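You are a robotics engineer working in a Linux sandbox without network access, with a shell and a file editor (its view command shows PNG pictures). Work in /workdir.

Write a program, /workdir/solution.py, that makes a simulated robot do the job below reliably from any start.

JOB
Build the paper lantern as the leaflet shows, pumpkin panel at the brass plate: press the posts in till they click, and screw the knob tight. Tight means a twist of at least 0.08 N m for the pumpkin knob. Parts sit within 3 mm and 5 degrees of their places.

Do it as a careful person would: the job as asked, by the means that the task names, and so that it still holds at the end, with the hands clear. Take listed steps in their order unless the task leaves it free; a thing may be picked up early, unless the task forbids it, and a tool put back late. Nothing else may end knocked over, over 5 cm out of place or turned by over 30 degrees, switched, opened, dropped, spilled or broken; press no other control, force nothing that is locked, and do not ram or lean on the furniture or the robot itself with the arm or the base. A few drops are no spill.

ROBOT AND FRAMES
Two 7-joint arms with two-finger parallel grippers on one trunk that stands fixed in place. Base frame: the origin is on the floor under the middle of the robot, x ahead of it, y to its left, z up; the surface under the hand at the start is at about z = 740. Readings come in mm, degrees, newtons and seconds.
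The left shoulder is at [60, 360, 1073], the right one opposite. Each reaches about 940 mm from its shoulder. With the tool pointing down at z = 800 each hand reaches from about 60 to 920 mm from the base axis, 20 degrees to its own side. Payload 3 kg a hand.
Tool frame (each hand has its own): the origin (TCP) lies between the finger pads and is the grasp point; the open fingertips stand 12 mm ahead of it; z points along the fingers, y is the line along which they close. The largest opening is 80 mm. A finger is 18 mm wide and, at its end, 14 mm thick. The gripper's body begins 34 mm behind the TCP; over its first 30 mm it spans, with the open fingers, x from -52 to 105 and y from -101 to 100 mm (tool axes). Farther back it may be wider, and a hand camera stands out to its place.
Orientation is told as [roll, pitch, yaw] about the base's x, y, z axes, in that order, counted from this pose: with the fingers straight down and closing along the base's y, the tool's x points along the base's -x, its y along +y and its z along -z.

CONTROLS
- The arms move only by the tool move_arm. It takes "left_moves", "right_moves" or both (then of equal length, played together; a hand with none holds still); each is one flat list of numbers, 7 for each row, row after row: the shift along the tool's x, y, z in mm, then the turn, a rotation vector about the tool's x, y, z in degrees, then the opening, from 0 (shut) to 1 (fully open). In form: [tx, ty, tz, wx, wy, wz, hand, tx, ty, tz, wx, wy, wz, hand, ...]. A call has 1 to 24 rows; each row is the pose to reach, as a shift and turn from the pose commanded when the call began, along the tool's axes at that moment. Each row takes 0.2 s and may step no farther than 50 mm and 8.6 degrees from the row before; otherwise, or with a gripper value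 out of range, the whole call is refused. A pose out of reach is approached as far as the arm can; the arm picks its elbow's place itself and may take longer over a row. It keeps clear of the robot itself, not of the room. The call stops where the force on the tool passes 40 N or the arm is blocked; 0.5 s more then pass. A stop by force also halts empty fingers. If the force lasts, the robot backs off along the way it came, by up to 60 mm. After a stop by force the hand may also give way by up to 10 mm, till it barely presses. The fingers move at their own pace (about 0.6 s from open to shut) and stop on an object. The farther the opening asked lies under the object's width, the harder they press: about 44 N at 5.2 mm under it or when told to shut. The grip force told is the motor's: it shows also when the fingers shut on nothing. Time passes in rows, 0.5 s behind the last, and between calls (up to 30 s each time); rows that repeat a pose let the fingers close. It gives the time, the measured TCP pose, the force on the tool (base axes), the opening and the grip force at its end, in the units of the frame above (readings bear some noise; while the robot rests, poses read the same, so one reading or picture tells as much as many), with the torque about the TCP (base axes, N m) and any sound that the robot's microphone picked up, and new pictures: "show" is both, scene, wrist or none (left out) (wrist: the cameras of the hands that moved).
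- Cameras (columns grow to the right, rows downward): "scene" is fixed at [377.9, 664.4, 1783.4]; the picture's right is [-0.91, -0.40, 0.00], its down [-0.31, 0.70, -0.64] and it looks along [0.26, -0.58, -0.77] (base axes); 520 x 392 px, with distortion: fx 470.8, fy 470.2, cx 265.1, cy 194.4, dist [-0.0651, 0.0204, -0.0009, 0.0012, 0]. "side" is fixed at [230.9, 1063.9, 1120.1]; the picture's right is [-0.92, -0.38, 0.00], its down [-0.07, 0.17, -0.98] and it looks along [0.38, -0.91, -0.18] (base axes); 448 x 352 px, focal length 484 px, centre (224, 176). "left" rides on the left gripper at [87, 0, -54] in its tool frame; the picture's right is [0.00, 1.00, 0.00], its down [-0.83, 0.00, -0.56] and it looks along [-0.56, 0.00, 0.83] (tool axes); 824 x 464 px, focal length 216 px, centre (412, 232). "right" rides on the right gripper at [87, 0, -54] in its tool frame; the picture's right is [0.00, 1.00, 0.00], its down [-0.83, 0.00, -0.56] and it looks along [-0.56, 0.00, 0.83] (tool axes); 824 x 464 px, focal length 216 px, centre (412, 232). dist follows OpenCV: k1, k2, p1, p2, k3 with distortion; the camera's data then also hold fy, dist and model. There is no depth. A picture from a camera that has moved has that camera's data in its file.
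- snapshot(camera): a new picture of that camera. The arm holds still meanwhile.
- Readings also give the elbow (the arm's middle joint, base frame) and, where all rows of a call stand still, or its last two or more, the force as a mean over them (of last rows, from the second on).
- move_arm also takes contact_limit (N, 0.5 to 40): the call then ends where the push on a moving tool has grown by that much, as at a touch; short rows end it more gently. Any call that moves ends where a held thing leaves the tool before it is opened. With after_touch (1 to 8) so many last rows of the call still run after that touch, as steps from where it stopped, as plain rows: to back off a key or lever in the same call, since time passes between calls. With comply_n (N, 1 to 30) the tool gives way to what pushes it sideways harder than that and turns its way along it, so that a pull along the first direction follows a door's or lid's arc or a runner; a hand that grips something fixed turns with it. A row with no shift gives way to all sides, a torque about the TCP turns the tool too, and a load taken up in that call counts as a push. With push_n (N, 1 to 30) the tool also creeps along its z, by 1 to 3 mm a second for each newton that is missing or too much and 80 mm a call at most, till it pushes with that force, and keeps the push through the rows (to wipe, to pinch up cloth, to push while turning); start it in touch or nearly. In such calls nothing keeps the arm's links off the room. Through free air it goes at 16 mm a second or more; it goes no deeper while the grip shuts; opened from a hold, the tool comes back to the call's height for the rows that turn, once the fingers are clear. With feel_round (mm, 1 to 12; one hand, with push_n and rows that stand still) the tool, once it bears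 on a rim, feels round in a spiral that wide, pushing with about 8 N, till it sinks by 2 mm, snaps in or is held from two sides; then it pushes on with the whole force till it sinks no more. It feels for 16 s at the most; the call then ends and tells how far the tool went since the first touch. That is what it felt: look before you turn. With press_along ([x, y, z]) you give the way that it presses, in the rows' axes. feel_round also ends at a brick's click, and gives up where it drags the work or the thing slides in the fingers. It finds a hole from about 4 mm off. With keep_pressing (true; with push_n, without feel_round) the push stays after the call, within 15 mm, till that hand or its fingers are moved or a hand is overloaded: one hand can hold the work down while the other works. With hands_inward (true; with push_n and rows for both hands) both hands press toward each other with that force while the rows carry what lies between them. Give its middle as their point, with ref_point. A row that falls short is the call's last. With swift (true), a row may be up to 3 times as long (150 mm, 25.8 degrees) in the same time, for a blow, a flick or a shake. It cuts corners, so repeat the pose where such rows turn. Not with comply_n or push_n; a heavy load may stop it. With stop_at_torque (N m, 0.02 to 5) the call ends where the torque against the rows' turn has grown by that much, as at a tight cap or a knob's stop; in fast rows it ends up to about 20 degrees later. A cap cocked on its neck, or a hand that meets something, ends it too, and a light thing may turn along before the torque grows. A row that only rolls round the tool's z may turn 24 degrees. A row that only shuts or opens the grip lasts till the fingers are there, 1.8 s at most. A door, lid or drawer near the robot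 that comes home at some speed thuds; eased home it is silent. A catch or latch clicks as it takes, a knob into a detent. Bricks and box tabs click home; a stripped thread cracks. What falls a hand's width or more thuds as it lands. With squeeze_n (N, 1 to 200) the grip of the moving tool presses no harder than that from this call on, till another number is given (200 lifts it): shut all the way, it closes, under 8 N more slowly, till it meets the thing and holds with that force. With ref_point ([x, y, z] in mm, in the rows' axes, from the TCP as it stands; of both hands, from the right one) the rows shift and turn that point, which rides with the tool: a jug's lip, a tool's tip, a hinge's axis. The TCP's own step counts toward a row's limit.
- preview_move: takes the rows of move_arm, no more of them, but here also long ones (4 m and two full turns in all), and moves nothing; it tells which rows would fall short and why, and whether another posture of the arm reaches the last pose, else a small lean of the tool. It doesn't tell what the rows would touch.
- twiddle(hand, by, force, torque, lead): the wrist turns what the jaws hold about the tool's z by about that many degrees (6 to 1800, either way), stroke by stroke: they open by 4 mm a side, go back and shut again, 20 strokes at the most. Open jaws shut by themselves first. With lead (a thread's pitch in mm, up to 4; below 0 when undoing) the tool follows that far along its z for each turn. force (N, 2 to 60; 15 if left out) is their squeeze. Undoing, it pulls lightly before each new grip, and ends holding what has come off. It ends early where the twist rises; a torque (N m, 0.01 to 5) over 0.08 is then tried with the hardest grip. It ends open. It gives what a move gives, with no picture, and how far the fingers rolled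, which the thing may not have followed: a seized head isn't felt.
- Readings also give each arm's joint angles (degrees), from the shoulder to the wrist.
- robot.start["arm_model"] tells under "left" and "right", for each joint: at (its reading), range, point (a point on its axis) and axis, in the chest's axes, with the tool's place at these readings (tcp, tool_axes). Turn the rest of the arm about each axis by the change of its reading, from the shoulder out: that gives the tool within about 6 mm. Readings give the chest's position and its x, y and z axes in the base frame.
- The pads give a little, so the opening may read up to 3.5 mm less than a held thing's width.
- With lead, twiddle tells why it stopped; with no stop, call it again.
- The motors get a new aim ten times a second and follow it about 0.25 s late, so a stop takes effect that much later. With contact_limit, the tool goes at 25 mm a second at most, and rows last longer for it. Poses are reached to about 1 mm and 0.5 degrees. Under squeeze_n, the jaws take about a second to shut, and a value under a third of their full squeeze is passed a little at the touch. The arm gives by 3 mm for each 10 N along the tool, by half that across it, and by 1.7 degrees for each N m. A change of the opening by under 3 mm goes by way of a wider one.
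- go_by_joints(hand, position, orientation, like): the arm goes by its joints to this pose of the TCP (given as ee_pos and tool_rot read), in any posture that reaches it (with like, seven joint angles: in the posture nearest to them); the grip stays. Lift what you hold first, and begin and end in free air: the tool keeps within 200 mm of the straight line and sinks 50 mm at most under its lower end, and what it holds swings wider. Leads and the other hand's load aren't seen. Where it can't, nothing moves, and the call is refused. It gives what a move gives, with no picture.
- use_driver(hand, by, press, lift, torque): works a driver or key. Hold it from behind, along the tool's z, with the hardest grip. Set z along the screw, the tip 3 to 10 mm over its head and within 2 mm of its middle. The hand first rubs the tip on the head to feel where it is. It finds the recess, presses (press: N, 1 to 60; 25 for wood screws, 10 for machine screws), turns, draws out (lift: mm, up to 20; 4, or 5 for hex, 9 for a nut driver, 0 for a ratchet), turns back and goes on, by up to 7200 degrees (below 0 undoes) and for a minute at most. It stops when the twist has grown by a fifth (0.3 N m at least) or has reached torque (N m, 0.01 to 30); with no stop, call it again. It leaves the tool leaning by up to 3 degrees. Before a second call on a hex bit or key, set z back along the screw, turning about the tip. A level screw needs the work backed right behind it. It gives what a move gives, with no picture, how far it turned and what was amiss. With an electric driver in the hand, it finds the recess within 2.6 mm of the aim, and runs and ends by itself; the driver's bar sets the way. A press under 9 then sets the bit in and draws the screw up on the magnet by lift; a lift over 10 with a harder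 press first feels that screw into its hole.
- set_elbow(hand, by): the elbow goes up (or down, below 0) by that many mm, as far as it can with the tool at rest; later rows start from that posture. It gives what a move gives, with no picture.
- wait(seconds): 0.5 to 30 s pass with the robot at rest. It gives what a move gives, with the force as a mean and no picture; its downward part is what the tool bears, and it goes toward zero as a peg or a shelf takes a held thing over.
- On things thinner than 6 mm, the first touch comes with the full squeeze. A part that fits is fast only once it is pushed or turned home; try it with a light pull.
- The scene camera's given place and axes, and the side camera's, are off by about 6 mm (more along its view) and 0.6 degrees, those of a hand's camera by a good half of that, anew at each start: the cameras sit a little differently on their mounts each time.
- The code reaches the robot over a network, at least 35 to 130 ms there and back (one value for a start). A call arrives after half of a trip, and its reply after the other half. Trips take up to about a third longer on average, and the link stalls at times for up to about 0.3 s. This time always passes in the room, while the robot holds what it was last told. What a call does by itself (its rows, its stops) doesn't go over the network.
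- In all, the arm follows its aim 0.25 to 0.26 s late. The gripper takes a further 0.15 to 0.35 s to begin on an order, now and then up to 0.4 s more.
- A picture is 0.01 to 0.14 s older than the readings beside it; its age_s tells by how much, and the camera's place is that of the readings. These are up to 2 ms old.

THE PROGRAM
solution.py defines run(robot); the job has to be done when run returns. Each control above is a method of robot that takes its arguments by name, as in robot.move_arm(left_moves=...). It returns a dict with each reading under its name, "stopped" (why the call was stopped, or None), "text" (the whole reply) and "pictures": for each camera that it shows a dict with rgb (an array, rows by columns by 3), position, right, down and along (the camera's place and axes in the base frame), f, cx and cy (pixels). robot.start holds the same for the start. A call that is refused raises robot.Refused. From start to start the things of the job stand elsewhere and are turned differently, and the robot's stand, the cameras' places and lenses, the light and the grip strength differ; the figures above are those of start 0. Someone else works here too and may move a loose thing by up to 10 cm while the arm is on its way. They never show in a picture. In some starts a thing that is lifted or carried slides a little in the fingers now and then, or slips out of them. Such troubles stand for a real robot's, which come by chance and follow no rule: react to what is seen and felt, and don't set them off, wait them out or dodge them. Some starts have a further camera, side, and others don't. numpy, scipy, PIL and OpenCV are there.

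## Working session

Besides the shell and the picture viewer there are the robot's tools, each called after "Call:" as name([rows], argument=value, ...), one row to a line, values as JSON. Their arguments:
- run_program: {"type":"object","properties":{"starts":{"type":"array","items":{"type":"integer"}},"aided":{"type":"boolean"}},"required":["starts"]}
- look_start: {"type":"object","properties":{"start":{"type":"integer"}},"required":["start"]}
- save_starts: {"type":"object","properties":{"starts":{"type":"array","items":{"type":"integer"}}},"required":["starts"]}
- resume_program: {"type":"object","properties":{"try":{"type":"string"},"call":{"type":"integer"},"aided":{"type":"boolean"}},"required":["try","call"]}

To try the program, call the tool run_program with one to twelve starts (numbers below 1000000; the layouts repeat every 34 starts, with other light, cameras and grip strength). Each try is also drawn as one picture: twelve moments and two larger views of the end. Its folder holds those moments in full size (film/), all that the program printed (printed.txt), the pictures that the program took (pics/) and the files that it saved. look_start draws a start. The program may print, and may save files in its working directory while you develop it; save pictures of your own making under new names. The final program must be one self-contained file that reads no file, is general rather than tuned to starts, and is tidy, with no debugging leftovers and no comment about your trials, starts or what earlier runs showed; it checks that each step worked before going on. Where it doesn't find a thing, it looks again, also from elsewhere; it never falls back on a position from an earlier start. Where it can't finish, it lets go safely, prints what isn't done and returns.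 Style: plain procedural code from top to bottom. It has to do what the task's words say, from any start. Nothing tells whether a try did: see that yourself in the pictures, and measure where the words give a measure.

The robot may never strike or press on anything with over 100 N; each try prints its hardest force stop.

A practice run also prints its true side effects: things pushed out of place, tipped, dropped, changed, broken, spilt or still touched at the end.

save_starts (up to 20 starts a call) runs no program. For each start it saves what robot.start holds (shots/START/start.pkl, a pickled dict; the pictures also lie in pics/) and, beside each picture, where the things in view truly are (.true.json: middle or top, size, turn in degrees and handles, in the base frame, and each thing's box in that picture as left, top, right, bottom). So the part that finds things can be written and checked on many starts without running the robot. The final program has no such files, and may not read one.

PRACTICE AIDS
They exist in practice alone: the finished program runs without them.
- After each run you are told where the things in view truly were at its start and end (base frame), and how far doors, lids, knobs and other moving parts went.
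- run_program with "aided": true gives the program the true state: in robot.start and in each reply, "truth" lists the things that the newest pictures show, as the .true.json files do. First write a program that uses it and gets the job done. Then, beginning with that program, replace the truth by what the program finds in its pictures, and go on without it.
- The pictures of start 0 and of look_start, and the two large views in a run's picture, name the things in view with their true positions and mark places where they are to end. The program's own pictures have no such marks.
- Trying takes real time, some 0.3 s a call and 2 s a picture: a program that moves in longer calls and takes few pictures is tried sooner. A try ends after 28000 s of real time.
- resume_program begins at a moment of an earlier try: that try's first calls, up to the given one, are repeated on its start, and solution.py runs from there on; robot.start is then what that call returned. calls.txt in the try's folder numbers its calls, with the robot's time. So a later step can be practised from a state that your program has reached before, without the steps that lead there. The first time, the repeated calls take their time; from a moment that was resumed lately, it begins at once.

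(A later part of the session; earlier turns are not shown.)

```bash
cd /workdir && cat src/a_geometry.py src/b_kit.py src/c_vision.py
```

```text
"""Builds the paper lantern: posts, tea light, four panels, roof and knob.

Every part is modelled as a few convex pieces. The same pieces serve to find the part in
the hand cameras' pictures, to measure its pose by its edges, and to keep the hands clear.
Lengths are in mm, angles in degrees, and poses are 4 x 4 matrices in the base frame.
"""
import itertools

import cv2
import numpy as np
from scipy.ndimage import gaussian_filter1d, map_coordinates
from scipy.spatial import ConvexHull
from scipy.spatial.transform import Rotation


# ---------------------------------------------------------------- poses

def pose(position=(0, 0, 0), turn=(0, 0, 0)):
    """The pose with this position and this rotation vector."""
    matrix = np.eye(4)
    matrix[:3, :3] = Rotation.from_rotvec(turn, degrees=True).as_matrix()
    matrix[:3, 3] = position
    return matrix


def upright(x, y, z, yaw=0.0):
    return pose((x, y, z), (0, 0, yaw))


def shifted(matrix, x=0.0, y=0.0, z=0.0):
    return pose((x, y, z)) @ matrix


def turn_of(matrix):
    return Rotation.from_matrix(matrix[:3, :3]).as_rotvec(degrees=True)


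def yaw_of(matrix):
    return np.degrees(np.arctan2(-matrix[0, 1], matrix[1, 1]))


def lean_of(matrix):
    return np.degrees(np.arccos(min(1.0, abs(matrix[2, 2]))))


def apart(a, b):
    """The level distance between two poses."""
    return np.linalg.norm(a[:2, 3] - b[:2, 3])


def angle_between(a, b):
    return np.linalg.norm(turn_of(inverse(a) @ b))


def carried(matrix, points):
    return np.asarray(points, float) @ matrix[:3, :3].T + matrix[:3, 3]


inverse = np.linalg.inv


# ---------------------------------------------------------------- shapes

def piece(points, colour=None, inset=3.0, solid=True):
    """A convex piece. Its colour shows at least inset mm deep inside its outline."""
    points = np.array(points, float)
    planes = np.unique(ConvexHull(points).equations.round(5), axis=0) if solid else None
    return {"points": points, "planes": planes, "colour": colour, "inset": inset}


def corners(xs, ys, zs):
    return list(itertools.product(xs, ys, zs))


def lathed(profile, x=0.0, y=0.0, count=24):
    """Points on a round body, from its (radius, height) pairs."""
    angles = np.linspace(0, 2 * np.pi, count, endpoint=False)
    return [(x + r * np.cos(a), y + r * np.sin(a), z) for r, z in profile for a in angles]


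def placed(shape, matrix):
    back = inverse(matrix)
    return [dict(p, points=carried(matrix, p["points"]),
                 planes=None if p["planes"] is None else p["planes"] @ back) for p in shape]


# ---------------------------------------------------------------- the kit and the hand

TABLE_Z = 740.0
TABLE_SPAN = np.array([210.0, 510.0])
MAT_Z = 746.0
MAT_HALF = np.array([150.0, 400.0])
FOOT_TOP = 16.0
SOCKETS = [(47.0, -47.0), (47.0, 47.0), (-47.0, -47.0), (-47.0, 47.0)]
POST_SEAT = 6.0
POST_IN_RACK = 2.0
ROOF_SEAT = 126.0
KNOB_SEAT = 42.0
KNOB_PITCH = 1.0
LOOSE = ("tea light", "knob", "roof")

# Each shape has its origin in the middle of its underside. The foot's brass plate faces its -x,
# and a panel's front faces its -x.
FOOT = ([piece(lathed([(24.4, 21.9)]), "brass", 1.5, solid=False),
         piece(corners((-62, 62), (-62, 62), (0, 16)), "dark", 4.0),
         piece(corners((-62.7, -52.7), (-22.1, 22.1), (16,)), "brass", 0, solid=False)]
        + [piece(corners((x - 6.3, x + 6.3), (y - 6.3, y + 6.3), (16,)), "hole", 0, solid=False)
           for x, y in SOCKETS])
POST = [piece(corners((-8.9, 8.9), (-8.9, 8.9), (10.3, 118.4)) + corners((-7.7, 7.7), (-7.7, 7.7), (119.9,)), "dark"),
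        piece(lathed([(2.7, 120.1), (2.7, 124.9), (1.6, 127.4)], count=12), "brass", 2.0)]
PANEL_POINTS = corners((-1.5, 1.5), (-41.2, 41.2), (3, 108.1)) + corners((-1.5, 1.5), (-37.3, 37.3), (0,))
HOLDER = [piece(corners((-8.5, 8.5), (-30, 30), (0, 20)))]
RACK = [piece(corners((-15, 15), (-31, 31), (-2, 9.3)))]
TEA_LIGHT = [piece(lathed([(19.1, 1.1), (19.1, 17.5)]), "white", 4.0),
             piece(lathed([(2, 17.5), (4, 26), (0.5, 37)], count=8))]
ROOF = [piece(corners((-40, 40), (-40, 40), (5.5,)), "purple", 4.0, solid=False),
        piece(corners((-61.7, 61.7), (-61.7, 61.7), (0, 5)), "dark", 4.0),
        piece(corners((-38, 38), (-38, 38), (5,)) + corners((-16.5, 16.5), (-16.5, 16.5), (21,))),
        piece(corners((-16.5, 16.5), (-16.5, 16.5), (21, 42))),
        piece(lathed([(2.9, 42), (2.9, 49), (2, 51.2)], count=12), "brass", 0)]
KNOB = [piece(lathed([(14.8 * np.cos(a), 10.8 + 14.3 * np.sin(a)) for a in np.radians(range(-42, 37, 13))], count=16),
              "orange", 4.0),
        piece(lathed([(2.5, 19), (2, 28)], count=6))]
LEAFLET = [piece(corners((0,), (-210, 210), (0,)) + corners((172,), (-210, 210), (265,))
                 + corners((193,), (-200, 200), (0,)), "white", 8.0)]
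# How a small thing may lean on the mat's edge.
LEANS = [pose((0, 0, 9)) @ pose(turn=(20 * np.cos(a), 20 * np.sin(a), 0)) @ pose((0, 0, -9))
         for a in np.radians(range(0, 360, 45))]

HAND_BODY = [piece(corners((-13, 13), (-101, 101), (-34,)) + corners((-31, 31), (-103, 103), (-95, -105))),
             piece(corners((-53, -28), (-15, 15), (-43, -79))),
             piece(corners((72, 108), (-15, 15), (-47, -81))),
             piece(corners((75,), (-5, 5), (-64, -74)) + corners((28,), (-5, 5), (-85, -95))),
             piece(lathed([(45, -105), (45, -200)], count=12))]


def gripper_shape(opening):
    shape = list(HAND_BODY)
    for side in (-1, 1):
        near = opening / 2
        shape.append(piece(corners((-9, 9), (side * near, side * (near + 15)), (12.4, -10))))
        shape.append(piece(corners((-9, 9), (side * (near + 7), side * (near + 15)), (-8,))
                           + corners((-11, 11), (side * (near + 14), side * (near + 30)), (-26, -34))))
    return shape


def part(shape, **facts):
    """What is known of a part.

    To find it: the level it rests at, the yaws and leans to try, the stand it sits in, the spread
    of its pose, and the least match with a picture that counts. To grip it: the hands, the height
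    of the grip, the width there, the yaws, tilts and slides of the hand that hold it well, and the
    swings it may make in the hand; a tall part that has toppled needs the side grip instead.
    To fit it: its seat in the lantern, the depth it goes in, the push that takes it there, and the
    leeway above the seat within which it is home.
    """
    return {"shape": shape, "level": MAT_Z, "yaws": (0,), "leans": [], "stand": [], "spread": (5, 5, 0, 0, 0, 5),
            "least_match": 0.7, "hands": ("right", "left"), "squeeze": 60, "grip_yaws": range(0, 360, 15),
            "tilts": (0,), "slides": ((0, 0),), "asides": (0,), "swings": (0,), "depth": 0, "push": 4, "leeway": 2.5,
            "has_front": False, "side_grip": None, "hand": None, **facts}


def side_grip(aside):
    return {"height": 45, "grip_yaws": (90, -90), "tilts": (90, 75, 105, 60, 120),
            "slides": [(-aside, rise) for rise in (0, 15, -15, -30)]}


def post(x, y):
    return part(POST, level=MAT_Z + POST_IN_RACK, stand=RACK, spread=(4, 4, 0, 0.3, 0.3, 3), hands=("left", "right"),
                height=98, width=17.6, opening=40, grip_yaws=(0, 180), tilts=(0, 8, 16, -8, -16, 24),
                side_grip=side_grip(7), seat=upright(x, y, POST_SEAT), depth=10, push=12, leeway=1.0)


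def panel(colour, side, hands):
    return part([piece(PANEL_POINTS, colour)], stand=HOLDER, spread=(4, 4, 0, 0, 0.5, 3), hands=hands,
                height=94, width=2.4, opening=25, grip_yaws=(90, -90), swings=range(-12, 13, 2),
                tilts=(0, 8, -8, 16, -16, 22, -22, 28, -28, 40, -40), side_grip=side_grip(27),
                slides=((0, 0), (10, 0), (-10, 0), (20, 0), (-20, 0), (20, 6), (-20, 6)),
                seat=upright(0, 0, 0, side) @ upright(-47, 0, FOOT_TOP), depth=109, has_front=True)


def kit():
    """The parts in the order of the leaflet's steps."""
    return {"foot": part(FOOT, yaws=range(-45, 45, 15), height=29.4, width=46.1, opening=64, squeeze=30,
                         tilts=(0, 6, -6, 12, -12), least_match=0.55, has_front=True),
            **{f"post {number}": post(x, y) for number, (x, y) in enumerate(SOCKETS, 1)},
            "tea light": part(TEA_LIGHT, level=MAT_Z - 2, spread=(5, 5, 4, 3, 3, 0), height=19.5, width=36.3,
                              opening=58, squeeze=30, asides=(0, 8, -8, 14, -14), seat=upright(0, 0, FOOT_TOP),
                              depth=6, leans=LEANS),
            "acorn panel": panel("red", -90, ("right", "left")),
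            "leaf panel": panel("green", 180, ("left", "right")),
            "bat panel": panel("purple", 90, ("right", "left")),
            "pumpkin panel": panel("orange", 0, ("left", "right")),
            "roof": part(ROOF, yaws=range(-40, 50, 10), spread=(5, 5, 1, 0.5, 0.5, 5), height=36, width=33.8,
                         opening=55, grip_yaws=(0, 90, 180, 270), tilts=(0, 10, -10), asides=(0, 8, -8, 14, -14),
                         swings=range(-12, 13, 2), seat=upright(0, 0, ROOF_SEAT), depth=8, push=6),
            "knob": part(KNOB, spread=(5, 5, 2, 0, 0, 0), height=15.5, width=27.7, opening=50, squeeze=30,
                         asides=(0, 8, -8, 14, -14), seat=upright(0, 0, ROOF_SEAT + KNOB_SEAT), depth=9,
                         leeway=7.3)}


# ---------------------------------------------------------------- seeing

# Where a hand camera sits by design: its right, down and viewing axes and its place, in the tool frame.
CAMERA_PITCH = np.radians(34.25)
CAMERA_MOUNT = np.array([[0, -np.cos(CAMERA_PITCH), -np.sin(CAMERA_PITCH), 87],
                         [1, 0, 0, 0],
                         [0, -np.sin(CAMERA_PITCH), np.cos(CAMERA_PITCH), -54],
                         [0, 0, 0, 1]])
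MAT_RGB = np.array([125.0, 180.0, 152.0])
# For each colour: weights on red, green and blue that grow toward the inside of such a piece.
CONTRAST = {"dark": (-0.33, -0.34, -0.33), "hole": (-0.66, -0.68, -0.66), "brass": (0.7, 0.3, -1.0),
            "purple": (0.2, -1.0, 0.8), "white": (0.3, 0.0, 0.7), "orange": (1.0, -0.4, -0.6),
            "red": (0.6, -0.8, -0.2), "green": (0.0, 0.8, -1.0)}
# The colours that have no edges inside a piece, other than by shading.
PLAIN_COLOURS = ("purple", "orange", "red", "green")

mounts = {"left": CAMERA_MOUNT.copy(), "right": CAMERA_MOUNT.copy()}
gains = {}


def white_balance(rgb):
    """The gain on each channel that gives the cutting mat its known colour."""
    r, g, b = rgb.reshape(-1, 3).astype(float).T
    greenish = (g > 1.15 * r) & (b > 0.65 * g) & (b < 1.15 * g) & (g > 50) & (g < 250)
    if greenish.sum() < 3000:
        return None
    return MAT_RGB / np.median(np.c_[r, g, b][greenish], axis=0)


def colour_masks(rgb):
    hue, sat, val = cv2.split(cv2.cvtColor(cv2.GaussianBlur(rgb, (0, 0), 0.7), cv2.COLOR_RGB2HSV))
    return {"dark": (val < 115) & (sat < 0.3 + 8 / (val + 1)),
            "brass": (hue > 30) & (hue < 70) & (sat > 0.5),
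            "purple": (hue > 250) & (hue < 305) & (sat > 0.33),
            "white": (sat < 0.17) & (val > 135),
            "orange": (hue > 10) & (hue < 34) & (sat > 0.56),
            "red": ((hue > 340) | (hue < 10)) & (sat > 0.5),
            "green": (hue > 70) & (hue < 112) & (sat > 0.42),
            "mat": (hue > 120) & (hue < 185) & (sat > 0.14)}


def make_view(hand, picture, tool, opening):
    gain = white_balance(picture["rgb"])
    if gain is not None:
        gains[hand] = gain
    rgb = (picture["rgb"] * gains.get(hand, np.ones(3))).astype(np.float32)
    return {"hand": hand, "tool": tool, "rgb": rgb, "masks": colour_masks(rgb), "f": picture["f"],
            "centre": np.array([picture["cx"], picture["cy"]]) - 0.5,
            "fingers": placed(gripper_shape(opening), tool)}


def camera_of(view):
    return view["tool"] @ mounts[view["hand"]]


def project(view, points, camera=None):
    local = carried(inverse(camera_of(view) if camera is None else camera), points)
    return local[..., :2] / np.maximum(local[..., 2:], 1e-3) * view["f"] + view["centre"]


def in_picture(view, pixels, border=4):
    height, width = view["rgb"].shape[:2]
    return np.all((pixels > border) & (pixels < np.array([width, height]) - 1 - border), axis=-1)


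def blocked(eye, points, pieces, margin):
    """Which of the points lie behind one of the pieces, each grown by the margin."""
    result = np.zeros(len(points), bool)
    for p in pieces:
        if p["planes"] is None:
            continue
        normals, offsets = p["planes"][:, :3], p["planes"][:, 3] - margin
        start = normals @ eye + offsets
        facing = start > 0
        if facing.any():
            end = points @ normals.T + offsets
            near = np.flatnonzero((end[:, facing] < 0).all(axis=1))
            if len(near):
                crossing = start / (start - end[near] + 1e-12)
                leave = np.where((end[near] > 0) & ~facing, crossing, 1.0).min(axis=1)
                result[near] |= crossing[:, facing].max(axis=1) < leave
    return result


def outlines(view, shape, others, spacing=4.0):
    """The visible outline of each coloured piece: (piece, points, outward normals in the
    picture, outward steps of 1 mm in space, number of points on the whole outline)."""
    camera = camera_of(view)
    eye = camera[:3, 3]
    found = []
    for p in shape:
        if p["colour"] is None or ((p["points"] - eye) @ camera[:3, 2]).min() < 10:
            continue
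        pixels = project(view, p["points"])
        order = cv2.convexHull(pixels.astype(np.float32), returnPoints=False)[:, 0]
        ring, flat = p["points"][order], pixels[order]
        sides = np.roll(flat, -1, axis=0) - flat
        lengths = np.linalg.norm(sides, axis=1) + 1e-9
        ends = np.cumsum(lengths)
        along = np.linspace(0, ends[-1], int(np.clip(ends[-1] / spacing, 12, 240)), endpoint=False) + 0.5
        if len(ring) < 10:
            short = (lengths > 2.5) & (lengths < 3 * spacing)
            along = np.concatenate([along] + [ends[short] - share * lengths[short] for share in (0.35, 0.5, 0.65)])
        side = np.minimum(np.searchsorted(ends, along), len(ends) - 1)
        part = (1 - (ends[side] - along) / lengths[side])[:, None]
        points = ring[side] * (1 - part) + np.roll(ring, -1, axis=0)[side] * part
        normals = np.c_[sides[side, 1], -sides[side, 0]] / lengths[side, None]
        outward = normals @ camera[:3, :2].T
        keep = in_picture(view, project(view, points)) & ~blocked(eye, points, view["fingers"], 1.5)
        keep &= ~blocked(eye, points, shape, -0.3) & ~blocked(eye, points, others, 0.5)
        alike = [q for q in shape + others if q["colour"] == p["colour"] and q is not p]
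        keep &= ~blocked(eye, eye + 3 * (points + 1.5 * outward - eye), alike, 0.0)
        if keep.any():
            found.append((p, points[keep], normals[keep], outward[keep], len(points)))
    return found


def colour_at(view, colour, points):
    pixels = project(view, points)
    inside = in_picture(view, pixels, 0)
    columns, rows = np.moveaxis(np.where(inside[..., None], pixels, 0).round().astype(int), -1, 0)
    return view["masks"][colour][rows, columns] & inside


def match(view, shape, others, shifts=np.zeros((1, 3))):
    """For each shift of the shape, how much of its outline parts its colour from another.
    A shape that is mostly hidden scores low."""
    total, weight, whole = np.zeros(len(shifts)), 0.0, 0.0
    for p, points, _, outward, count in outlines(view, shape, others, spacing=7.0):
        if p["inset"] > 0:
            inner = colour_at(view, p["colour"], points - p["inset"] * outward + shifts[:, None])
            outer = colour_at(view, p["colour"], points + 4.5 * outward + shifts[:, None])
            total += np.sqrt(len(points)) * (inner & ~outer).mean(axis=1)
            weight += np.sqrt(len(points))
            whole += np.sqrt(count)
    return total / max(weight, 0.7 * whole, 3.0)


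def search(view, shape, others, centre, span, yaws=(0,), tile=60.0, step=3.0):
    """Likely poses of the shape within span of the centre pose, as (score, pose), the best first."""
    offsets = np.arange(-tile / 2, tile / 2, step)
    shifts = np.array([(x, y, 0.0) for x in offsets for y in offsets])

    def best_near(start):
        scores = match(view, placed(shape, start), others, shifts)
        return scores.max(), shifted(start, *np.median(shifts[scores >= scores.max() - 0.02], axis=0))

    def distinct(candidates):
        kept = []
        for score, where in sorted(candidates, key=lambda item: -item[0]):
            if all(apart(where, other) > 35 for _, other in kept):
                kept.append((score, where))
        return kept[:6]

    counts = np.ceil(np.asarray(span) / tile - 0.5).astype(int)
    tiles = [shifted(centre, i * tile, j * tile) for i, j in itertools.product(*(range(-n, n + 1) for n in counts))]
    found = distinct(best_near(middle) for middle in tiles if colour_at(
        view, shape[0]["colour"], carried(middle, shape[0]["points"])[:, None] + shifts[::3]).any())
    return distinct(best_near(where @ upright(0, 0, 0, yaw)) for _, where in found for yaw in yaws)


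def edges_near(view, colour, pixels, normals, reach):
    """The nearest edge of this colour along each normal: (offsets in pixels, contrasts)."""
    key = "contrast " + colour
    if key not in view:
        view[key] = view["rgb"] @ np.array(CONTRAST[colour], np.float32)
    steps = np.arange(-reach - 2, reach + 2.01, 0.25)
    tangents = np.c_[-normals[:, 1], normals[:, 0]]
    profile = 0
    for aside in (-1.0, 0.0, 1.0):
        line = pixels[:, None] + normals[:, None] * steps[:, None] + aside * tangents[:, None]
        profile = profile + map_coordinates(view[key], [line[..., 1], line[..., 0]], order=1, mode="nearest") / 3
    slope = -8 * gaussian_filter1d(profile, 2.4, axis=1, order=1, mode="nearest")
    peaks = (slope[:, 1:-1] >= slope[:, :-2]) & (slope[:, 1:-1] > slope[:, 2:]) & (abs(steps[1:-1]) <= reach)
    merit = np.where(peaks, slope[:, 1:-1] * np.exp(-0.5 * (steps[1:-1] / reach) ** 2), 0)
    best, rows = merit.argmax(axis=1) + 1, np.arange(len(pixels))
    before, top, after = slope[rows, best - 1], slope[rows, best], slope[rows, best + 1]
    fraction = np.clip(0.5 * (before - after) / np.minimum(before - 2 * top + after, -1e-6), -1, 1)
    offsets = steps[best] + 0.25 * fraction
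    found = merit.max(axis=1) > 0
    if colour in PLAIN_COLOURS:
        beyond = pixels + normals * (offsets[:, None] + 3)
        found &= ~map_coordinates(view["masks"][colour], beyond.T[::-1], order=0)
    return offsets, np.where(found, top, 0)


def balanced_mean(values, normals):
    """The mean over an outline, in which its upright and its level stretches count alike."""
    return np.mean(values @ normals ** 2 / (np.sum(normals ** 2, axis=0) + 1e-9))


def edge_share(view, shape, others):
    """How well the outline of each piece lies on edges in the picture, from 0 to 1."""
    shares = [0.0]
    for p, points, normals, _, _ in outlines(view, shape, others):
        offsets, contrast = edges_near(view, p["colour"], project(view, points), normals, 3)
        shares.append(balanced_mean(np.clip((contrast - 8) / 25, 0, 1) * np.exp(-(offsets / 2) ** 2), normals))
    return np.sum(shares) / max(1, len(shares) - 1)


def refine(views, shape, others, start, spread, reaches=(5, 3, 2, 1.5), calibrate=False):
    """Fits the shape's edges to the views, from the start pose. The spread tells how far the pose
    may be off: shifts along and turns about its own axes. With calibrate, the camera's mount is
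    fitted too. Returns the pose and the share of the outline that fits."""
    hand, before = views[0]["hand"], dict(mounts)
    spread = np.r_[spread, (4, 4, 4, 0.6, 0.6, 0.6) if calibrate else np.zeros(6)]
    free = np.flatnonzero(spread)
    change = np.zeros(12)

    def misses(values):
        where, askew = start @ pose(values[:3], values[3:6]), pose(values[6:9], values[9:])
        return np.concatenate([
            ((project(view, carried(where, points), view["tool"] @ before[view["hand"]] @ askew) - seen) * normals).sum(1)
            for view, points, normals, seen, _ in marks])

    share = 0.0
    for reach in reaches:
        where = start @ pose(change[:3], change[3:6])
        marks, leeway = [], []
        for view in views:
            for p, points, normals, outward, _ in outlines(view, placed(shape, where), others):
                pixels = project(view, points)
                leeway += list(np.linalg.norm(project(view, points + 0.6 * outward) - pixels, axis=1).clip(min=1))
                offsets, contrast = edges_near(view, p["colour"], pixels, normals, reach)
                marks.append((view, carried(inverse(where), points), normals, pixels + normals * offsets[:, None],
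                              np.clip((contrast - 8) / 25, 0, 1)))
        if not marks:
            return start, 0.0
        trust = np.concatenate([mark[4] for mark in marks])
        for _ in range(4):
            miss = misses(change)
            slopes = np.stack([(misses(change + 0.01 * np.eye(12)[i]) - miss) / 0.01 for i in free], axis=1)
            weights = trust / (1 + (miss / (0.3 * reach)) ** 2) ** 2
            prior = 1 / spread[free] ** 2
            change[free] -= np.linalg.solve(slopes.T @ (weights[:, None] * slopes) + np.diag(prior),
                                            slopes.T @ (weights * miss) + prior * change[free])
        share = balanced_mean((abs(misses(change)) < leeway) & (trust > 0), np.vstack([mark[2] for mark in marks]))
        mounts[hand] = before[hand] @ pose(change[6:9], change[9:])
    return start @ pose(change[:3], change[3:6]), share


def evidence(view, colour, others, table):
    """A map of the picture: 1 where the colour shows, and -1 where it doesn't. Off the table, and
    where one of the other pieces stands, it counts for less."""
    votes = np.where(view["masks"][colour], 1, -1).astype(np.float32)
    camera = camera_of(view)
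    pixels = np.dstack(np.indices(votes.shape)[::-1])
    rays = np.dstack([(pixels - view["centre"]) / view["f"], np.ones(votes.shape)]) @ camera[:3, :3].T
    ground = camera[:2, 3] + rays[..., :2] * (TABLE_Z - camera[2, 3]) / np.minimum(rays[..., 2:], -1e-3)
    if colour in ("dark", "white"):
        votes[(abs(ground - table[:2, 3]) > TABLE_SPAN).any(axis=2) & view["masks"][colour]] = 0
    for p in others + view["fingers"]:
        if carried(inverse(camera), p["points"])[:, 2].min() > 10:
            outline = cv2.convexHull(project(view, p["points"]).round().astype(np.int32))
            cover = cv2.fillConvexPoly(np.zeros(votes.shape, np.uint8), outline, 1)
            cover = cv2.dilate(cover, np.ones((5, 5))) > 0
            votes[cover] = votes[cover].clip(-0.5, 0 if p["colour"] in (colour, None) else 1)
    return cv2.GaussianBlur(votes, (0, 0), 1.0)


def frame_marks(low, high):
    """Points a little inside the edges of a box."""
    steps = itertools.product(*(np.linspace(-1, 1, max(2, int(size / 9))) for size in high - low))
    return (low + high) / 2 + np.array([v for v in steps if sum(np.abs(v) == 1) > 1]) * (0.45 * (high - low) - 1)


def votes_for(points, maps):
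    """How far the maps of evidence, each with its view, speak for each point."""
    return np.mean([map_coordinates(votes, np.moveaxis(project(view, points), -1, 0)[::-1], order=1)
                    for view, votes in maps], axis=0)


def settle(marks, maps, starts, scatter, turning):
    """Scatters the poses less and less, and keeps those whose marks get the most votes. There are
    marks and maps for each piece. Returns the score and the pose of the best."""
    chance, count = np.random.default_rng(0), 3000
    places, turns = starts[:, :3, 3], Rotation.from_matrix(starts[:, :3, :3])
    for scale in np.geomspace(scatter, 0.5, 16):
        picks = chance.integers(len(places), size=count)
        places = places[picks] + chance.normal(0, scale / 2, (count, 3))
        turns = turns[picks] * Rotation.from_rotvec(chance.normal(0, scale, (count, 3)) * turning, degrees=True)
        scores = sum(weight * votes_for(places[:, None] + points @ turns.inv().as_matrix(), votes).mean(axis=1)
                     for points, votes, weight in zip(marks, maps, (1.0, 0.3)))
        best = np.argsort(-scores)[:count // 20]
        places, turns = places[best], turns[best]
    return scores.max(), pose(places[0], turns[0].as_rotvec(degrees=True))
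```

```bash
cd /workdir && cat src/d_motion.py src/e_finding.py src/f_planning.py
```

```text
# ---------------------------------------------------------------- moving

SHOULDERS = {"left": np.array([60.0, 360.0, 1073.0]), "right": np.array([60.0, -360.0, 1073.0])}
MIRROR = {"left": -1, "right": 1}
OTHER = {"left": "right", "right": "left"}
DOWN = np.diag([-1.0, 1.0, -1.0, 1.0])

link = {"robot": None, "reply": None, "sounds": ""}
aims, aim_weights, openings = {}, {}, {}


class Stuck(Exception):
    """The job can't go on."""


def pointing_down(x, y, z, yaw=0.0, tilt=0.0):
    """A tool pose. The tilt leans the hand toward its camera."""
    return upright(x, y, z, yaw) @ pose(turn=(0, -tilt, 0)) @ DOWN


def above(tool, rise):
    """The tool pose, raised within the plane of its pads."""
    up = (0, 0, 1) - tool[2, 1] * tool[:3, 1]
    return shifted(tool, *(rise * up / np.linalg.norm(up)))


def reading(hand, name):
    return np.array(link["reply"][f"{hand}_{name}"], float)


def tool_pose(hand):
    turn = Rotation.from_euler("xyz", reading(hand, "tool_rot"), degrees=True).as_rotvec(degrees=True)
    return pose(reading(hand, "ee_pos"), turn) @ DOWN


def take_aim(hand):
    """Takes the measured pose for the commanded one."""
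    aims[hand], aim_weights[hand] = tool_pose(hand), 1


def command(control, **arguments):
    reply = link["reply"] = getattr(link["robot"], control)(**arguments)
    link["sounds"] += " ".join(line for line in reply["text"].splitlines() if line.startswith("heard"))
    return reply


def stance(hand, tool):
    """The tool's position, its lean about x and y, and its yaw counted within the wrist's range."""
    axis = np.cross((0, 0, -1), tool[:3, 2])
    lean = axis / (np.linalg.norm(axis) + 1e-12) * lean_of(tool)
    middle = wrist_middle(hand, tool)
    yaw = (yaw_of(pose(turn=-lean) @ tool @ DOWN) - middle + 180) % 360 - 180 + middle
    return np.r_[tool[:3, 3], lean[:2], yaw]


def bearing(hand, where):
    x, y, _ = where[:3, 3] - SHOULDERS[hand]
    return np.degrees(np.arctan2(y, x))


def wrist_middle(hand, tool):
    """The yaw at which the wrist is in the middle of its range."""
    return bearing(hand, tool) + 45 * MIRROR[hand]


def spare_reach(hand, tool):
    wrist = tool[:3, 3] - 207 * tool[:3, 2] - SHOULDERS[hand]
    along = wrist @ tool[:3, 2]
    return 716 - np.hypot(along, np.sqrt(wrist @ wrist - along ** 2) - 88)


def can_reach(hand, tool, stretch):
    return spare_reach(hand, tool) > -stretch and abs(stance(hand, tool)[5] - wrist_middle(hand, tool)) < 148


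def drawn_in(hand, tool):
    """The pose, drawn toward the shoulder until it is within reach."""
    inward = SHOULDERS[hand][:2] - tool[:2, 3]
    for _ in range(3):
        tool = shifted(tool, *(inward / np.linalg.norm(inward) * max(0, -spare_reach(hand, tool))))
    return tool


def play(hand, poses, **options):
    """Sends the poses as rows, and keeps track of the commanded pose. True if all were reached."""
    for first in range(0, len(poses), 20):
        part = poses[first:first + 20]
        steps = [inverse(aims[hand]) @ p for p in part]
        rows = [float(v) for s in steps for v in (*s[:3, 3], *turn_of(s), openings[hand] / 80)]
        reply = command("move_arm", **{hand + "_moves": rows}, **options)
        if reply["stopped"] or "out of reach" in reply["text"]:
            take_aim(hand)
            return False
        aims[hand] = part[-1]
        if np.linalg.norm(reading(hand, "ft_force")) < 2.5:
            aim_weights[hand] = min(aim_weights[hand] + 1, 8)
            miss = inverse(aims[hand]) @ tool_pose(hand)
            aims[hand] = aims[hand] @ pose(miss[:3, 3] / aim_weights[hand], turn_of(miss) / aim_weights[hand])
    return True


def move(hand, *way, step=45.0, turn=7.5, **options):
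    """Goes through the poses in straight lines."""
    poses, start = [], stance(hand, aims[hand])
    for target in way:
        end = stance(hand, target)
        count = int(np.ceil(max(np.linalg.norm(end[:3] - start[:3]) / step, np.linalg.norm(end[3:] - start[3:]) / turn)))
        poses += [pose(v[:3], (v[3], v[4], 0)) @ upright(0, 0, 0, v[5]) @ DOWN
                  for v in np.linspace(start, end, count + 1)[1:]]
        start = end
    return play(hand, poses, **options)


def elbow_swing(hand):
    """How far the elbow stands off the upright plane through the shoulder and the wrist."""
    wrist = aims[hand] @ pose((0, 0, -207))
    return abs(carried(upright(0, 0, 0, -bearing(hand, wrist)), reading(hand, "elbow") - SHOULDERS[hand])[1])


def set_opening(hand, opening, **options):
    openings[hand] = opening
    play(hand, [aims[hand]] * 5, **options)
    return float(reading(hand, "width"))


def look(hand):
    picture = link["robot"].snapshot(camera=hand)["pictures"][hand]
    return make_view(hand, picture, tool_pose(hand), float(reading(hand, "width")))


# ---------------------------------------------------------------- finding

# Poses (x, y, z, yaw), counted from the mat's middle, from which the right hand's camera overlooks
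# its side of the table. The left hand's are their mirror images.
LOOKOUTS = [(50, -330, 265, 90), (-150, -330, 285, 0), (-170, -130, 285, 0)]
FURTHER_LOOKOUTS = [(50, -200, 265, 0), (-130, -330, 265, 90), (-90, -80, 265, 130), (-200, -200, 265, -45)]
FIRST_LOOKOUTS = [(560, -130, 1030, 0), (480, -200, 1100, 0), (640, -250, 1050, 45)]
RESTS = {"left": (430, 340, 1060), "right": (430, -340, 1060)}
REST_JOINTS = [0, -31, 0, 150, 0, 60, 0]

things = {}


def body_of(name):
    return placed(things[name]["shape"], things[name]["pose"])


def scenery(*left_out):
    return [p for name, thing in things.items() if "pose" in thing and name not in left_out for p in body_of(name)]


def held_by(hand):
    return [name for name, thing in things.items() if thing["hand"] == hand]


def rest(hand):
    """Takes the hand out of the other's way, and its elbow back on top, away from the wall."""
    if apart(aims[hand], pose(RESTS[hand])) > 5 and travel(hand, pointing_down(*RESTS[hand])) and elbow_swing(hand) > 30:
        command("go_by_joints", hand=hand, position=list(RESTS[hand]), orientation=[0, 0, 0], like=REST_JOINTS)
        take_aim(hand)
        note("reset", hand, elbow_swing(hand), aims[hand], link["reply"][hand + "_joint angles"])


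def travel(hand, target):
    """Takes the hand, and what it holds, to the target, over the top of everything on the table."""
    if apart(target, pose(RESTS[hand])) > 5 and not held_by(OTHER[hand]):
        rest(OTHER[hand])
    if apart(aims[hand], target) > 12 or angle_between(aims[hand], target) > 6:
        held = held_by(hand)
        load = [p for name in held for p in placed(things[name]["shape"], things[name]["held"])]
        points = np.vstack([p["points"] for p in gripper_shape(80) + load])
        hang = max(-(points @ tool[2, :3]).min() for tool in (aims[hand], target)) + (35 if held else 15)
        level = max([MAT_Z + 130] + [p["points"][:, 2].max() for p in scenery("leaflet", *held)]) + hang
        if not move(hand, *[drawn_in(hand, shifted(t, z=max(0, level - t[2, 3]))) for t in (aims[hand], target)]):
            return False
        if elbow_swing(hand) > 75:
            command("set_elbow", hand=hand, by=150)
            take_aim(hand)
            note("elbow", hand, elbow_swing(hand), reading(hand, "elbow"))
    return move(hand, target)


def look_from(hand, tool):
    travel(hand, drawn_in(hand, tool))
    return look(hand)


def overlook(hand, spots):
    side = MIRROR[hand]
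    return [look_from(hand, things["mat"]["pose"] @ pointing_down(x, side * y, z, side * yaw)) for x, y, z, yaw in spots]


def views_round(hand, where):
    middle = upright(*where[:2, 3], MAT_Z, bearing(hand, where))
    return [look_from(hand, middle @ upright(0, 0, 0, MIRROR[hand] * yaw) @ pointing_down(-short, 0, z))
            for yaw, short, z in ((-70, 20, 165), (0, 10, 235), (0, 60, 165), (110, 20, 165))]


def fit_edges(name, views, start):
    """The pose near the start that suits the views best, and the share of the outline that fits."""
    thing = things[name]
    shape, others = thing["shape"] + thing["stand"], scenery(name)
    fits = [refine(views, shape, others, start, thing["spread"], (8, 5, 3, 2, 1.5))]
    if fits[0][1] < 0.85:
        fits += [refine(views, shape, others, start @ lean, thing["spread"], (8, 5, 3, 2, 1.5)) for lean in thing["leans"]]
    return max(fits, key=lambda item: item[1])


def best_pose(name, views, centre, span):
    """The pose of the thing on which the two clearest views agree, or None."""
    thing = things[name]
    shape, others = thing["shape"] + thing["stand"], scenery(name)
    starts, found = [], []
    for view in views:
        for score, start in search(view, shape, others, centre, span, thing["yaws"])[:2]:
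            if score > thing["least_match"] - 0.2 and all(apart(start, other) > 8 for other in starts):
                starts.append(start)
    for start in starts:
        where, share = fit_edges(name, views, start)
        scores = sorted(match(view, placed(shape, where), others)[0] for view in views)[-2:]
        note("candidate", name, where, share, scores)
        vacant = clearance(carried(where, [thing["shape"][0]["points"].mean(axis=0)]), others) > -3
        if vacant and share > 0.3 and scores[-1] > thing["least_match"] and scores[0] > thing["least_match"] - 0.15:
            found.append((sum(scores) + share, where))
    return max(found, key=lambda item: item[0])[1] if found else None


def look_closer(name, views):
    """Goes round the place where the thing's colour shows unaccounted for. Returns the thing's pose
    there, also if it lies on something or has toppled, or None."""
    thing, mat, others = things[name], things["mat"]["pose"], scenery(name)
    topples, pieces = thing["side_grip"] is not None, thing["shape"][:2]
    if topples:
        thing["spread"] = (3, 3, 3, 3, 3, 8)
    turning = np.array(thing["spread"][3:]) > 0
    boxes = [np.array([p["points"].min(axis=0), p["points"].max(axis=0)]) for p in pieces]
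    boxes[0][0, 2] = 0
    middle = boxes[0].mean(axis=0)
    marks = [frame_marks(low - middle, high - middle) for low, high in boxes]

    def maps_of(seen):
        return [[(v, evidence(v, p["colour"], scenery(name, "stands"), mat)) for v in seen] for p in pieces if p["colour"]]

    maps = maps_of(views)
    grid = carried(mat, list(itertools.product(*(np.arange(-s, s, 6) for s in TABLE_SPAN), range(0, 130, 6))))
    places = grid[np.argsort(-votes_for(grid, maps[0]))[:300]].repeat(10, axis=0)
    turns = Rotation.random(len(places), random_state=0).as_rotvec(degrees=True) * topples
    rough = settle(marks, maps, np.array([pose(*start) for start in zip(places, turns)]), 15, turning)[1]
    close = views_round("left" if rough[1, 3] > 0 else "right", rough)
    maps, found = maps_of(views + close), []
    for flip in (0, 180) if topples else (0,):
        score, where = settle(marks, maps, (rough @ pose(turn=(flip, 0, 0)))[None], 6, turning)
        where, share = refine(close, thing["shape"], others, where @ pose(-middle), thing["spread"], (8, 5, 3, 2, 1.5))
        if topples and not thing["has_front"]:
            where = min(where, where @ upright(0, 0, 0, 90), key=lambda side: abs(side[2, 0]))
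        note("closer", name, where @ pose(middle), score, share, where[2, :3], [edge_share(v, placed(thing["shape"], where), others) for v in close])
        if score > 0.15 and share > 0.5:
            found.append((score + np.mean([edge_share(v, placed(thing["shape"], where), others) for v in close]), where))
    return max(found, key=lambda item: item[0])[1] if found else None


def find(name, views=()):
    """Searches the whole table for the thing, with more views from elsewhere until it shows."""
    thing = things[name]
    thing.pop("pose", None)
    views = list(views)
    for spots in ([] if views else LOOKOUTS, FURTHER_LOOKOUTS):
        views += overlook("right", spots) + overlook("left", spots)
        where = best_pose(name, views, upright(*things["mat"]["pose"][:2, 3], thing["level"]), TABLE_SPAN)
        if where is not None:
            break
    if where is None and name != "foot":
        where = look_closer(name, views)
    if where is None:
        raise Stuck(f"the {name} is not to be found")
    thing["pose"] = where


def measure(name, view):
    """Measures the thing from close by, also if it has been moved. False if it is not near."""
    thing = things[name]
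    where, share = fit_edges(name, [view], thing["pose"])
    score = match(view, placed(thing["shape"], where), scenery(name))[0]
    note("measure", name, where, share, score)
    if share < 0.5 or (share < 0.7 and score < 0.5):
        where = best_pose(name, [view], upright(*thing["pose"][:2, 3], thing["level"], yaw_of(thing["pose"])), (130, 130))
    if where is not None:
        thing["pose"] = where
    return where is not None


def turn_plate_forward(views):
    """Of the foot's four sides, the one that isn't dark has the brass plate."""
    plate = corners((-60, -57, -55), (-15, -5, 5, 15), (FOOT_TOP,))
    things["foot"]["pose"] = min((things["foot"]["pose"] @ upright(0, 0, 0, yaw) for yaw in (0, 90, 180, 270)),
                                 key=lambda side: sum(colour_at(v, "dark", carried(side, plate)).sum() for v in views))


def calibrate(hand, wide_views):
    """Finds how the hand's camera sits on its mount, from views all round the foot."""
    for _ in range(3):
        foot = things["foot"]["pose"]
        views = views_round(hand, foot)
        mounts[hand] = CAMERA_MOUNT.copy()
        where, share = refine(views + wide_views, FOOT, [], foot, (10, 10, 0, 0, 0, 5), (12, 8, 5, 3, 2, 1.5, 1.5),
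                              calibrate=True)
        shares = [refine([view], FOOT, [], where, (0.2, 0.2, 0, 0, 0, 0.1), (1.5,))[1] for view in views + wide_views]
        note("calibrate", hand, where, share, shares, inverse(CAMERA_MOUNT) @ mounts[hand])
        if min(shares[:4]) > 0.45:
            things["foot"]["pose"] = where
            turn_plate_forward(views)
            note("plate", things["foot"]["pose"])
            return
        wide_views = overlook(hand, LOOKOUTS)
        find("foot", wide_views)
    raise Stuck(f"the {hand} camera's views of the foot don't agree")


def find_mat(views):
    """The pose of the cutting mat, from the ground that shows its colour, or None."""
    xs, ys = np.arange(400, 1050, 3.0), np.arange(-700, 700, 3.0)
    ground = np.stack([*np.meshgrid(xs, ys, indexing="ij"), np.full((len(xs), len(ys)), MAT_Z)], axis=-1)
    green = np.any([colour_at(view, "mat", ground) for view in views], axis=0).astype(np.uint8)
    green = cv2.morphologyEx(green, cv2.MORPH_OPEN, np.ones((7, 7)))
    if not green.any():
        return None
    _, patches = cv2.connectedComponents(cv2.dilate(green, np.ones((11, 11))))
    largest = (green > 0) & (patches == np.bincount(patches[green > 0]).argmax())
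    middle, size, angle = cv2.minAreaRect(ground[largest][:, :2].astype(np.float32))
    note("mat", middle, size, angle)
    return upright(*middle, MAT_Z, (angle + 45) % 90 - 45) if np.allclose(sorted(size), 2 * MAT_HALF, atol=50) else None


def survey():
    """Calibrates both cameras and finds the mat, the leaflet and every part."""
    views = []
    for spot in FIRST_LOOKOUTS:
        views.append(look_from("right", pointing_down(*spot)))
        mat = find_mat(views)
        if mat is not None:
            break
    else:
        raise Stuck("the mat is not to be found")
    things.update(kit(), mat=part([], pose=mat), stands=part([], pose=np.eye(4)))
    views = overlook("right", LOOKOUTS)
    find("foot", views)
    calibrate("right", views)
    views += overlook("left", LOOKOUTS)
    calibrate("left", views[len(LOOKOUTS):])
    closer = find_mat(views)
    things["mat"]["pose"] = mat = mat if closer is None else closer
    leaflets = [item for view in views for item in search(view, LEAFLET, [], mat @ upright(200, 0, -6), (90, 330))[:1]]
    if leaflets:
        things["leaflet"] = part(LEAFLET, pose=max(leaflets, key=lambda item: item[0])[1])
        note("leaflet", things["leaflet"]["pose"], [s for s, _ in leaflets])
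    for name in sorted(list(kit())[1:], key=lambda name: -np.ptp(things[name]["shape"][0]["points"], axis=0).sum()):
        find(name, views)
        note("found", name, things[name]["pose"])
        things["stands"]["shape"] += placed(things[name]["stand"], things[name]["pose"])
        things[name]["stand"] = []
    posts = [name for name in things if name.startswith("post")]
    for name, where in zip(posts, sorted((things[name]["pose"] for name in posts), key=lambda p: p[1, 3])):
        things[name]["pose"] = where
    for thing in things.values():
        thing["first_pose"] = thing["pose"]


# ---------------------------------------------------------------- planning

def surface_points(shape, spacing=6.0):
    points = []
    for p in shape:
        for a, b, c in p["points"][ConvexHull(p["points"]).simplices]:
            count = int(max(np.linalg.norm([a - b, b - c, c - a], axis=1)) / spacing) + 1
            points += [a + (i * (b - a) + j * (c - a)) / count for i in range(count + 1) for j in range(count + 1 - i)]
    points = np.array(points)
    return points[np.unique((points / (0.7 * spacing)).round(), axis=0, return_index=True)[1]]


BODY_POINTS = surface_points(HAND_BODY)
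FINGER_POINTS = surface_points(gripper_shape(0)[-2:], 4.0)


def clearance(points, pieces, limit=20.0):
    """How far the points stay from the pieces, up to the limit."""
    low, high = points.min(axis=0) - limit, points.max(axis=0) + limit
    for p in pieces:
        if p["planes"] is not None and (p["points"].max(axis=0) > low).all() and (p["points"].min(axis=0) < high).all():
            limit = min(limit, (points @ p["planes"][:, :3].T + p["planes"][:, 3]).max(axis=1).min())
    return limit


def comes_down_clear(tool, opening, others, own, margin):
    """Whether the hand can come down to this pose round the own pieces, clear of all else."""
    finger = FINGER_POINTS + (0, opening / 2, 0)
    fingers, body = carried(tool, np.vstack([finger, finger * (1, -1, 1)])), carried(tool, BODY_POINTS)
    underside = min(p["points"][:, 2].min() for p in own)
    if fingers[:, 2].min() < underside - 1 or body[:, 2].min() < MAT_Z + margin:
        return False
    up = (above(tool, 1) - tool)[:3, 3]
    return all(clearance(fingers + rise * up, others, margin) >= margin
               and clearance(body + rise * up, others + own, margin) >= margin for rise in (0, 20, 45, 75, 105))


def grips(thing):
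    """The ways to grip the thing, the plainest first: (hand, yaw, tool pose in the thing's frame, aside)."""
    def oddness(way):
        hand, yaw, tilt, slide, aside = way
        turned = abs((yaw_of(thing["pose"]) + yaw + 180) % 360 - 180)
        slope = abs(thing["pose"][2, :2] @ (-np.sin(np.radians(yaw)), np.cos(np.radians(yaw))))
        return (40 * thing["hands"].index(hand) + turned / 40 + 200 * max(0, slope - 0.05)
                + abs(tilt - thing["tilts"][0]) + abs(slide[0]) / 2 + 3 * abs(slide[1]) + abs(aside))

    ways = itertools.product(*(thing[key] for key in ("hands", "grip_yaws", "tilts", "slides", "asides")))
    for hand, yaw, tilt, slide, aside in sorted(ways, key=oddness):
        yield hand, yaw, upright(0, 0, thing["height"], yaw) @ pointing_down(slide[0], 0, slide[1], 0, tilt), aside


def plan_grip(name, goal, failed=(), **facts):
    """A grip, unlike the failed ones, with which a hand can take the thing and put it at the goal,
    if there is one. The facts override the thing's own. None if there is no such grip."""
    thing = {**things[name], **facts}
    others = scenery(name)

    def works(hand, where, grip, opening, rise):
        return (all(can_reach(hand, above(where @ grip, up), stretch) for up in (0, rise))
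                and comes_down_clear(where @ grip, opening, others, placed(thing["shape"], where), margin))

    def has_failed(hand, grip):
        return any(hand == old["hand"] and angle_between(grip, old["grip"]) < 20
                   and np.linalg.norm((grip - old["grip"])[:3, 3]) < 8 for old in failed)

    for margin, stretch in ((9.0, 0.0), (4.0, 0.0), (2.0, 0.0), (2.0, 2.5)):
        for hand, yaw, grip, aside in grips(thing):
            opening = min(80, thing["opening"] + 2 * abs(aside))
            if has_failed(hand, grip) or not works(hand, thing["pose"], grip @ pose((0, aside, 0)), opening, 50):
                continue
            for turn in (0,) if thing["has_front"] else (-yaw, 90 - yaw, -90 - yaw, 180 - yaw):
                if goal is None or works(hand, goal @ upright(0, 0, 3, turn), grip, thing["opening"], thing["depth"] + 30):
                    note("plan", name, hand, yaw, stance(hand, thing["pose"] @ grip), aside, turn, margin, grip[:3, 3])
                    return {"hand": hand, "grip": grip, "aside": aside, "opening": opening, "turn": turn}
    return None


def mat_spots(border, step):
    mat, half = things["mat"]["pose"], MAT_HALF - border
    return [mat @ upright(x, y, 0) for x in np.arange(-half[0], half[0], step) for y in np.arange(-half[1], half[1], step)]


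def in_the_way(name, where, spot):
    """Whether the loose thing, standing there, would hinder the foot's move to the spot or the work there."""
    radius = np.linalg.norm(things[name]["shape"][0]["points"][:, :2], axis=1).max() + (30 if name == "roof" else 0)
    track = np.linspace(things["foot"]["pose"][:2, 3], spot[:2, 3], 12)
    return abs(track - where[:2, 3]).max(axis=1).min() < 72 + radius or apart(where, spot) < 115 + 0.7 * radius


def choose_spot():
    """Where on the mat to build: near the foot, with room, and where both hands reach every side."""
    fixed = [thing["pose"] for name, thing in things.items() if "post" in name or "panel" in name]

    def drawback(spot):
        reach = min(spare_reach("left", spot @ pointing_down(47, 0, 240)), spare_reach("right", spot @ pointing_down(0, 47, 240)))
        return (apart(spot, things["foot"]["pose"]) + 30 * max(0, 4 - reach)
                + 100 * sum(in_the_way(name, things[name]["pose"], spot) for name in LOOSE))

    return min((spot for spot in mat_spots(70, 6.0) if min(apart(spot, other) for other in fixed) > 112), key=drawback)


def parking_spots(name, spot):
    """Free places on the mat for a loose thing, the roomiest first."""
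    others = [p["points"][:, :2] for p in scenery(name, "leaflet")]
    border = 90 if name == "roof" else 30

    def merit(where):
        room = min(np.linalg.norm(np.clip(where[:2, 3], p.min(axis=0), p.max(axis=0)) - where[:2, 3]) for p in others)
        return min(room, border + 60) + 0.3 * min(apart(where, spot), 180) - 0.05 * apart(where, things[name]["pose"])

    return sorted((where for where in mat_spots(border, 15.0) if not in_the_way(name, where, spot)
                   and spare_reach("right", where @ pointing_down(0, 0, 20)) > 10), key=merit, reverse=True)[:3]
```

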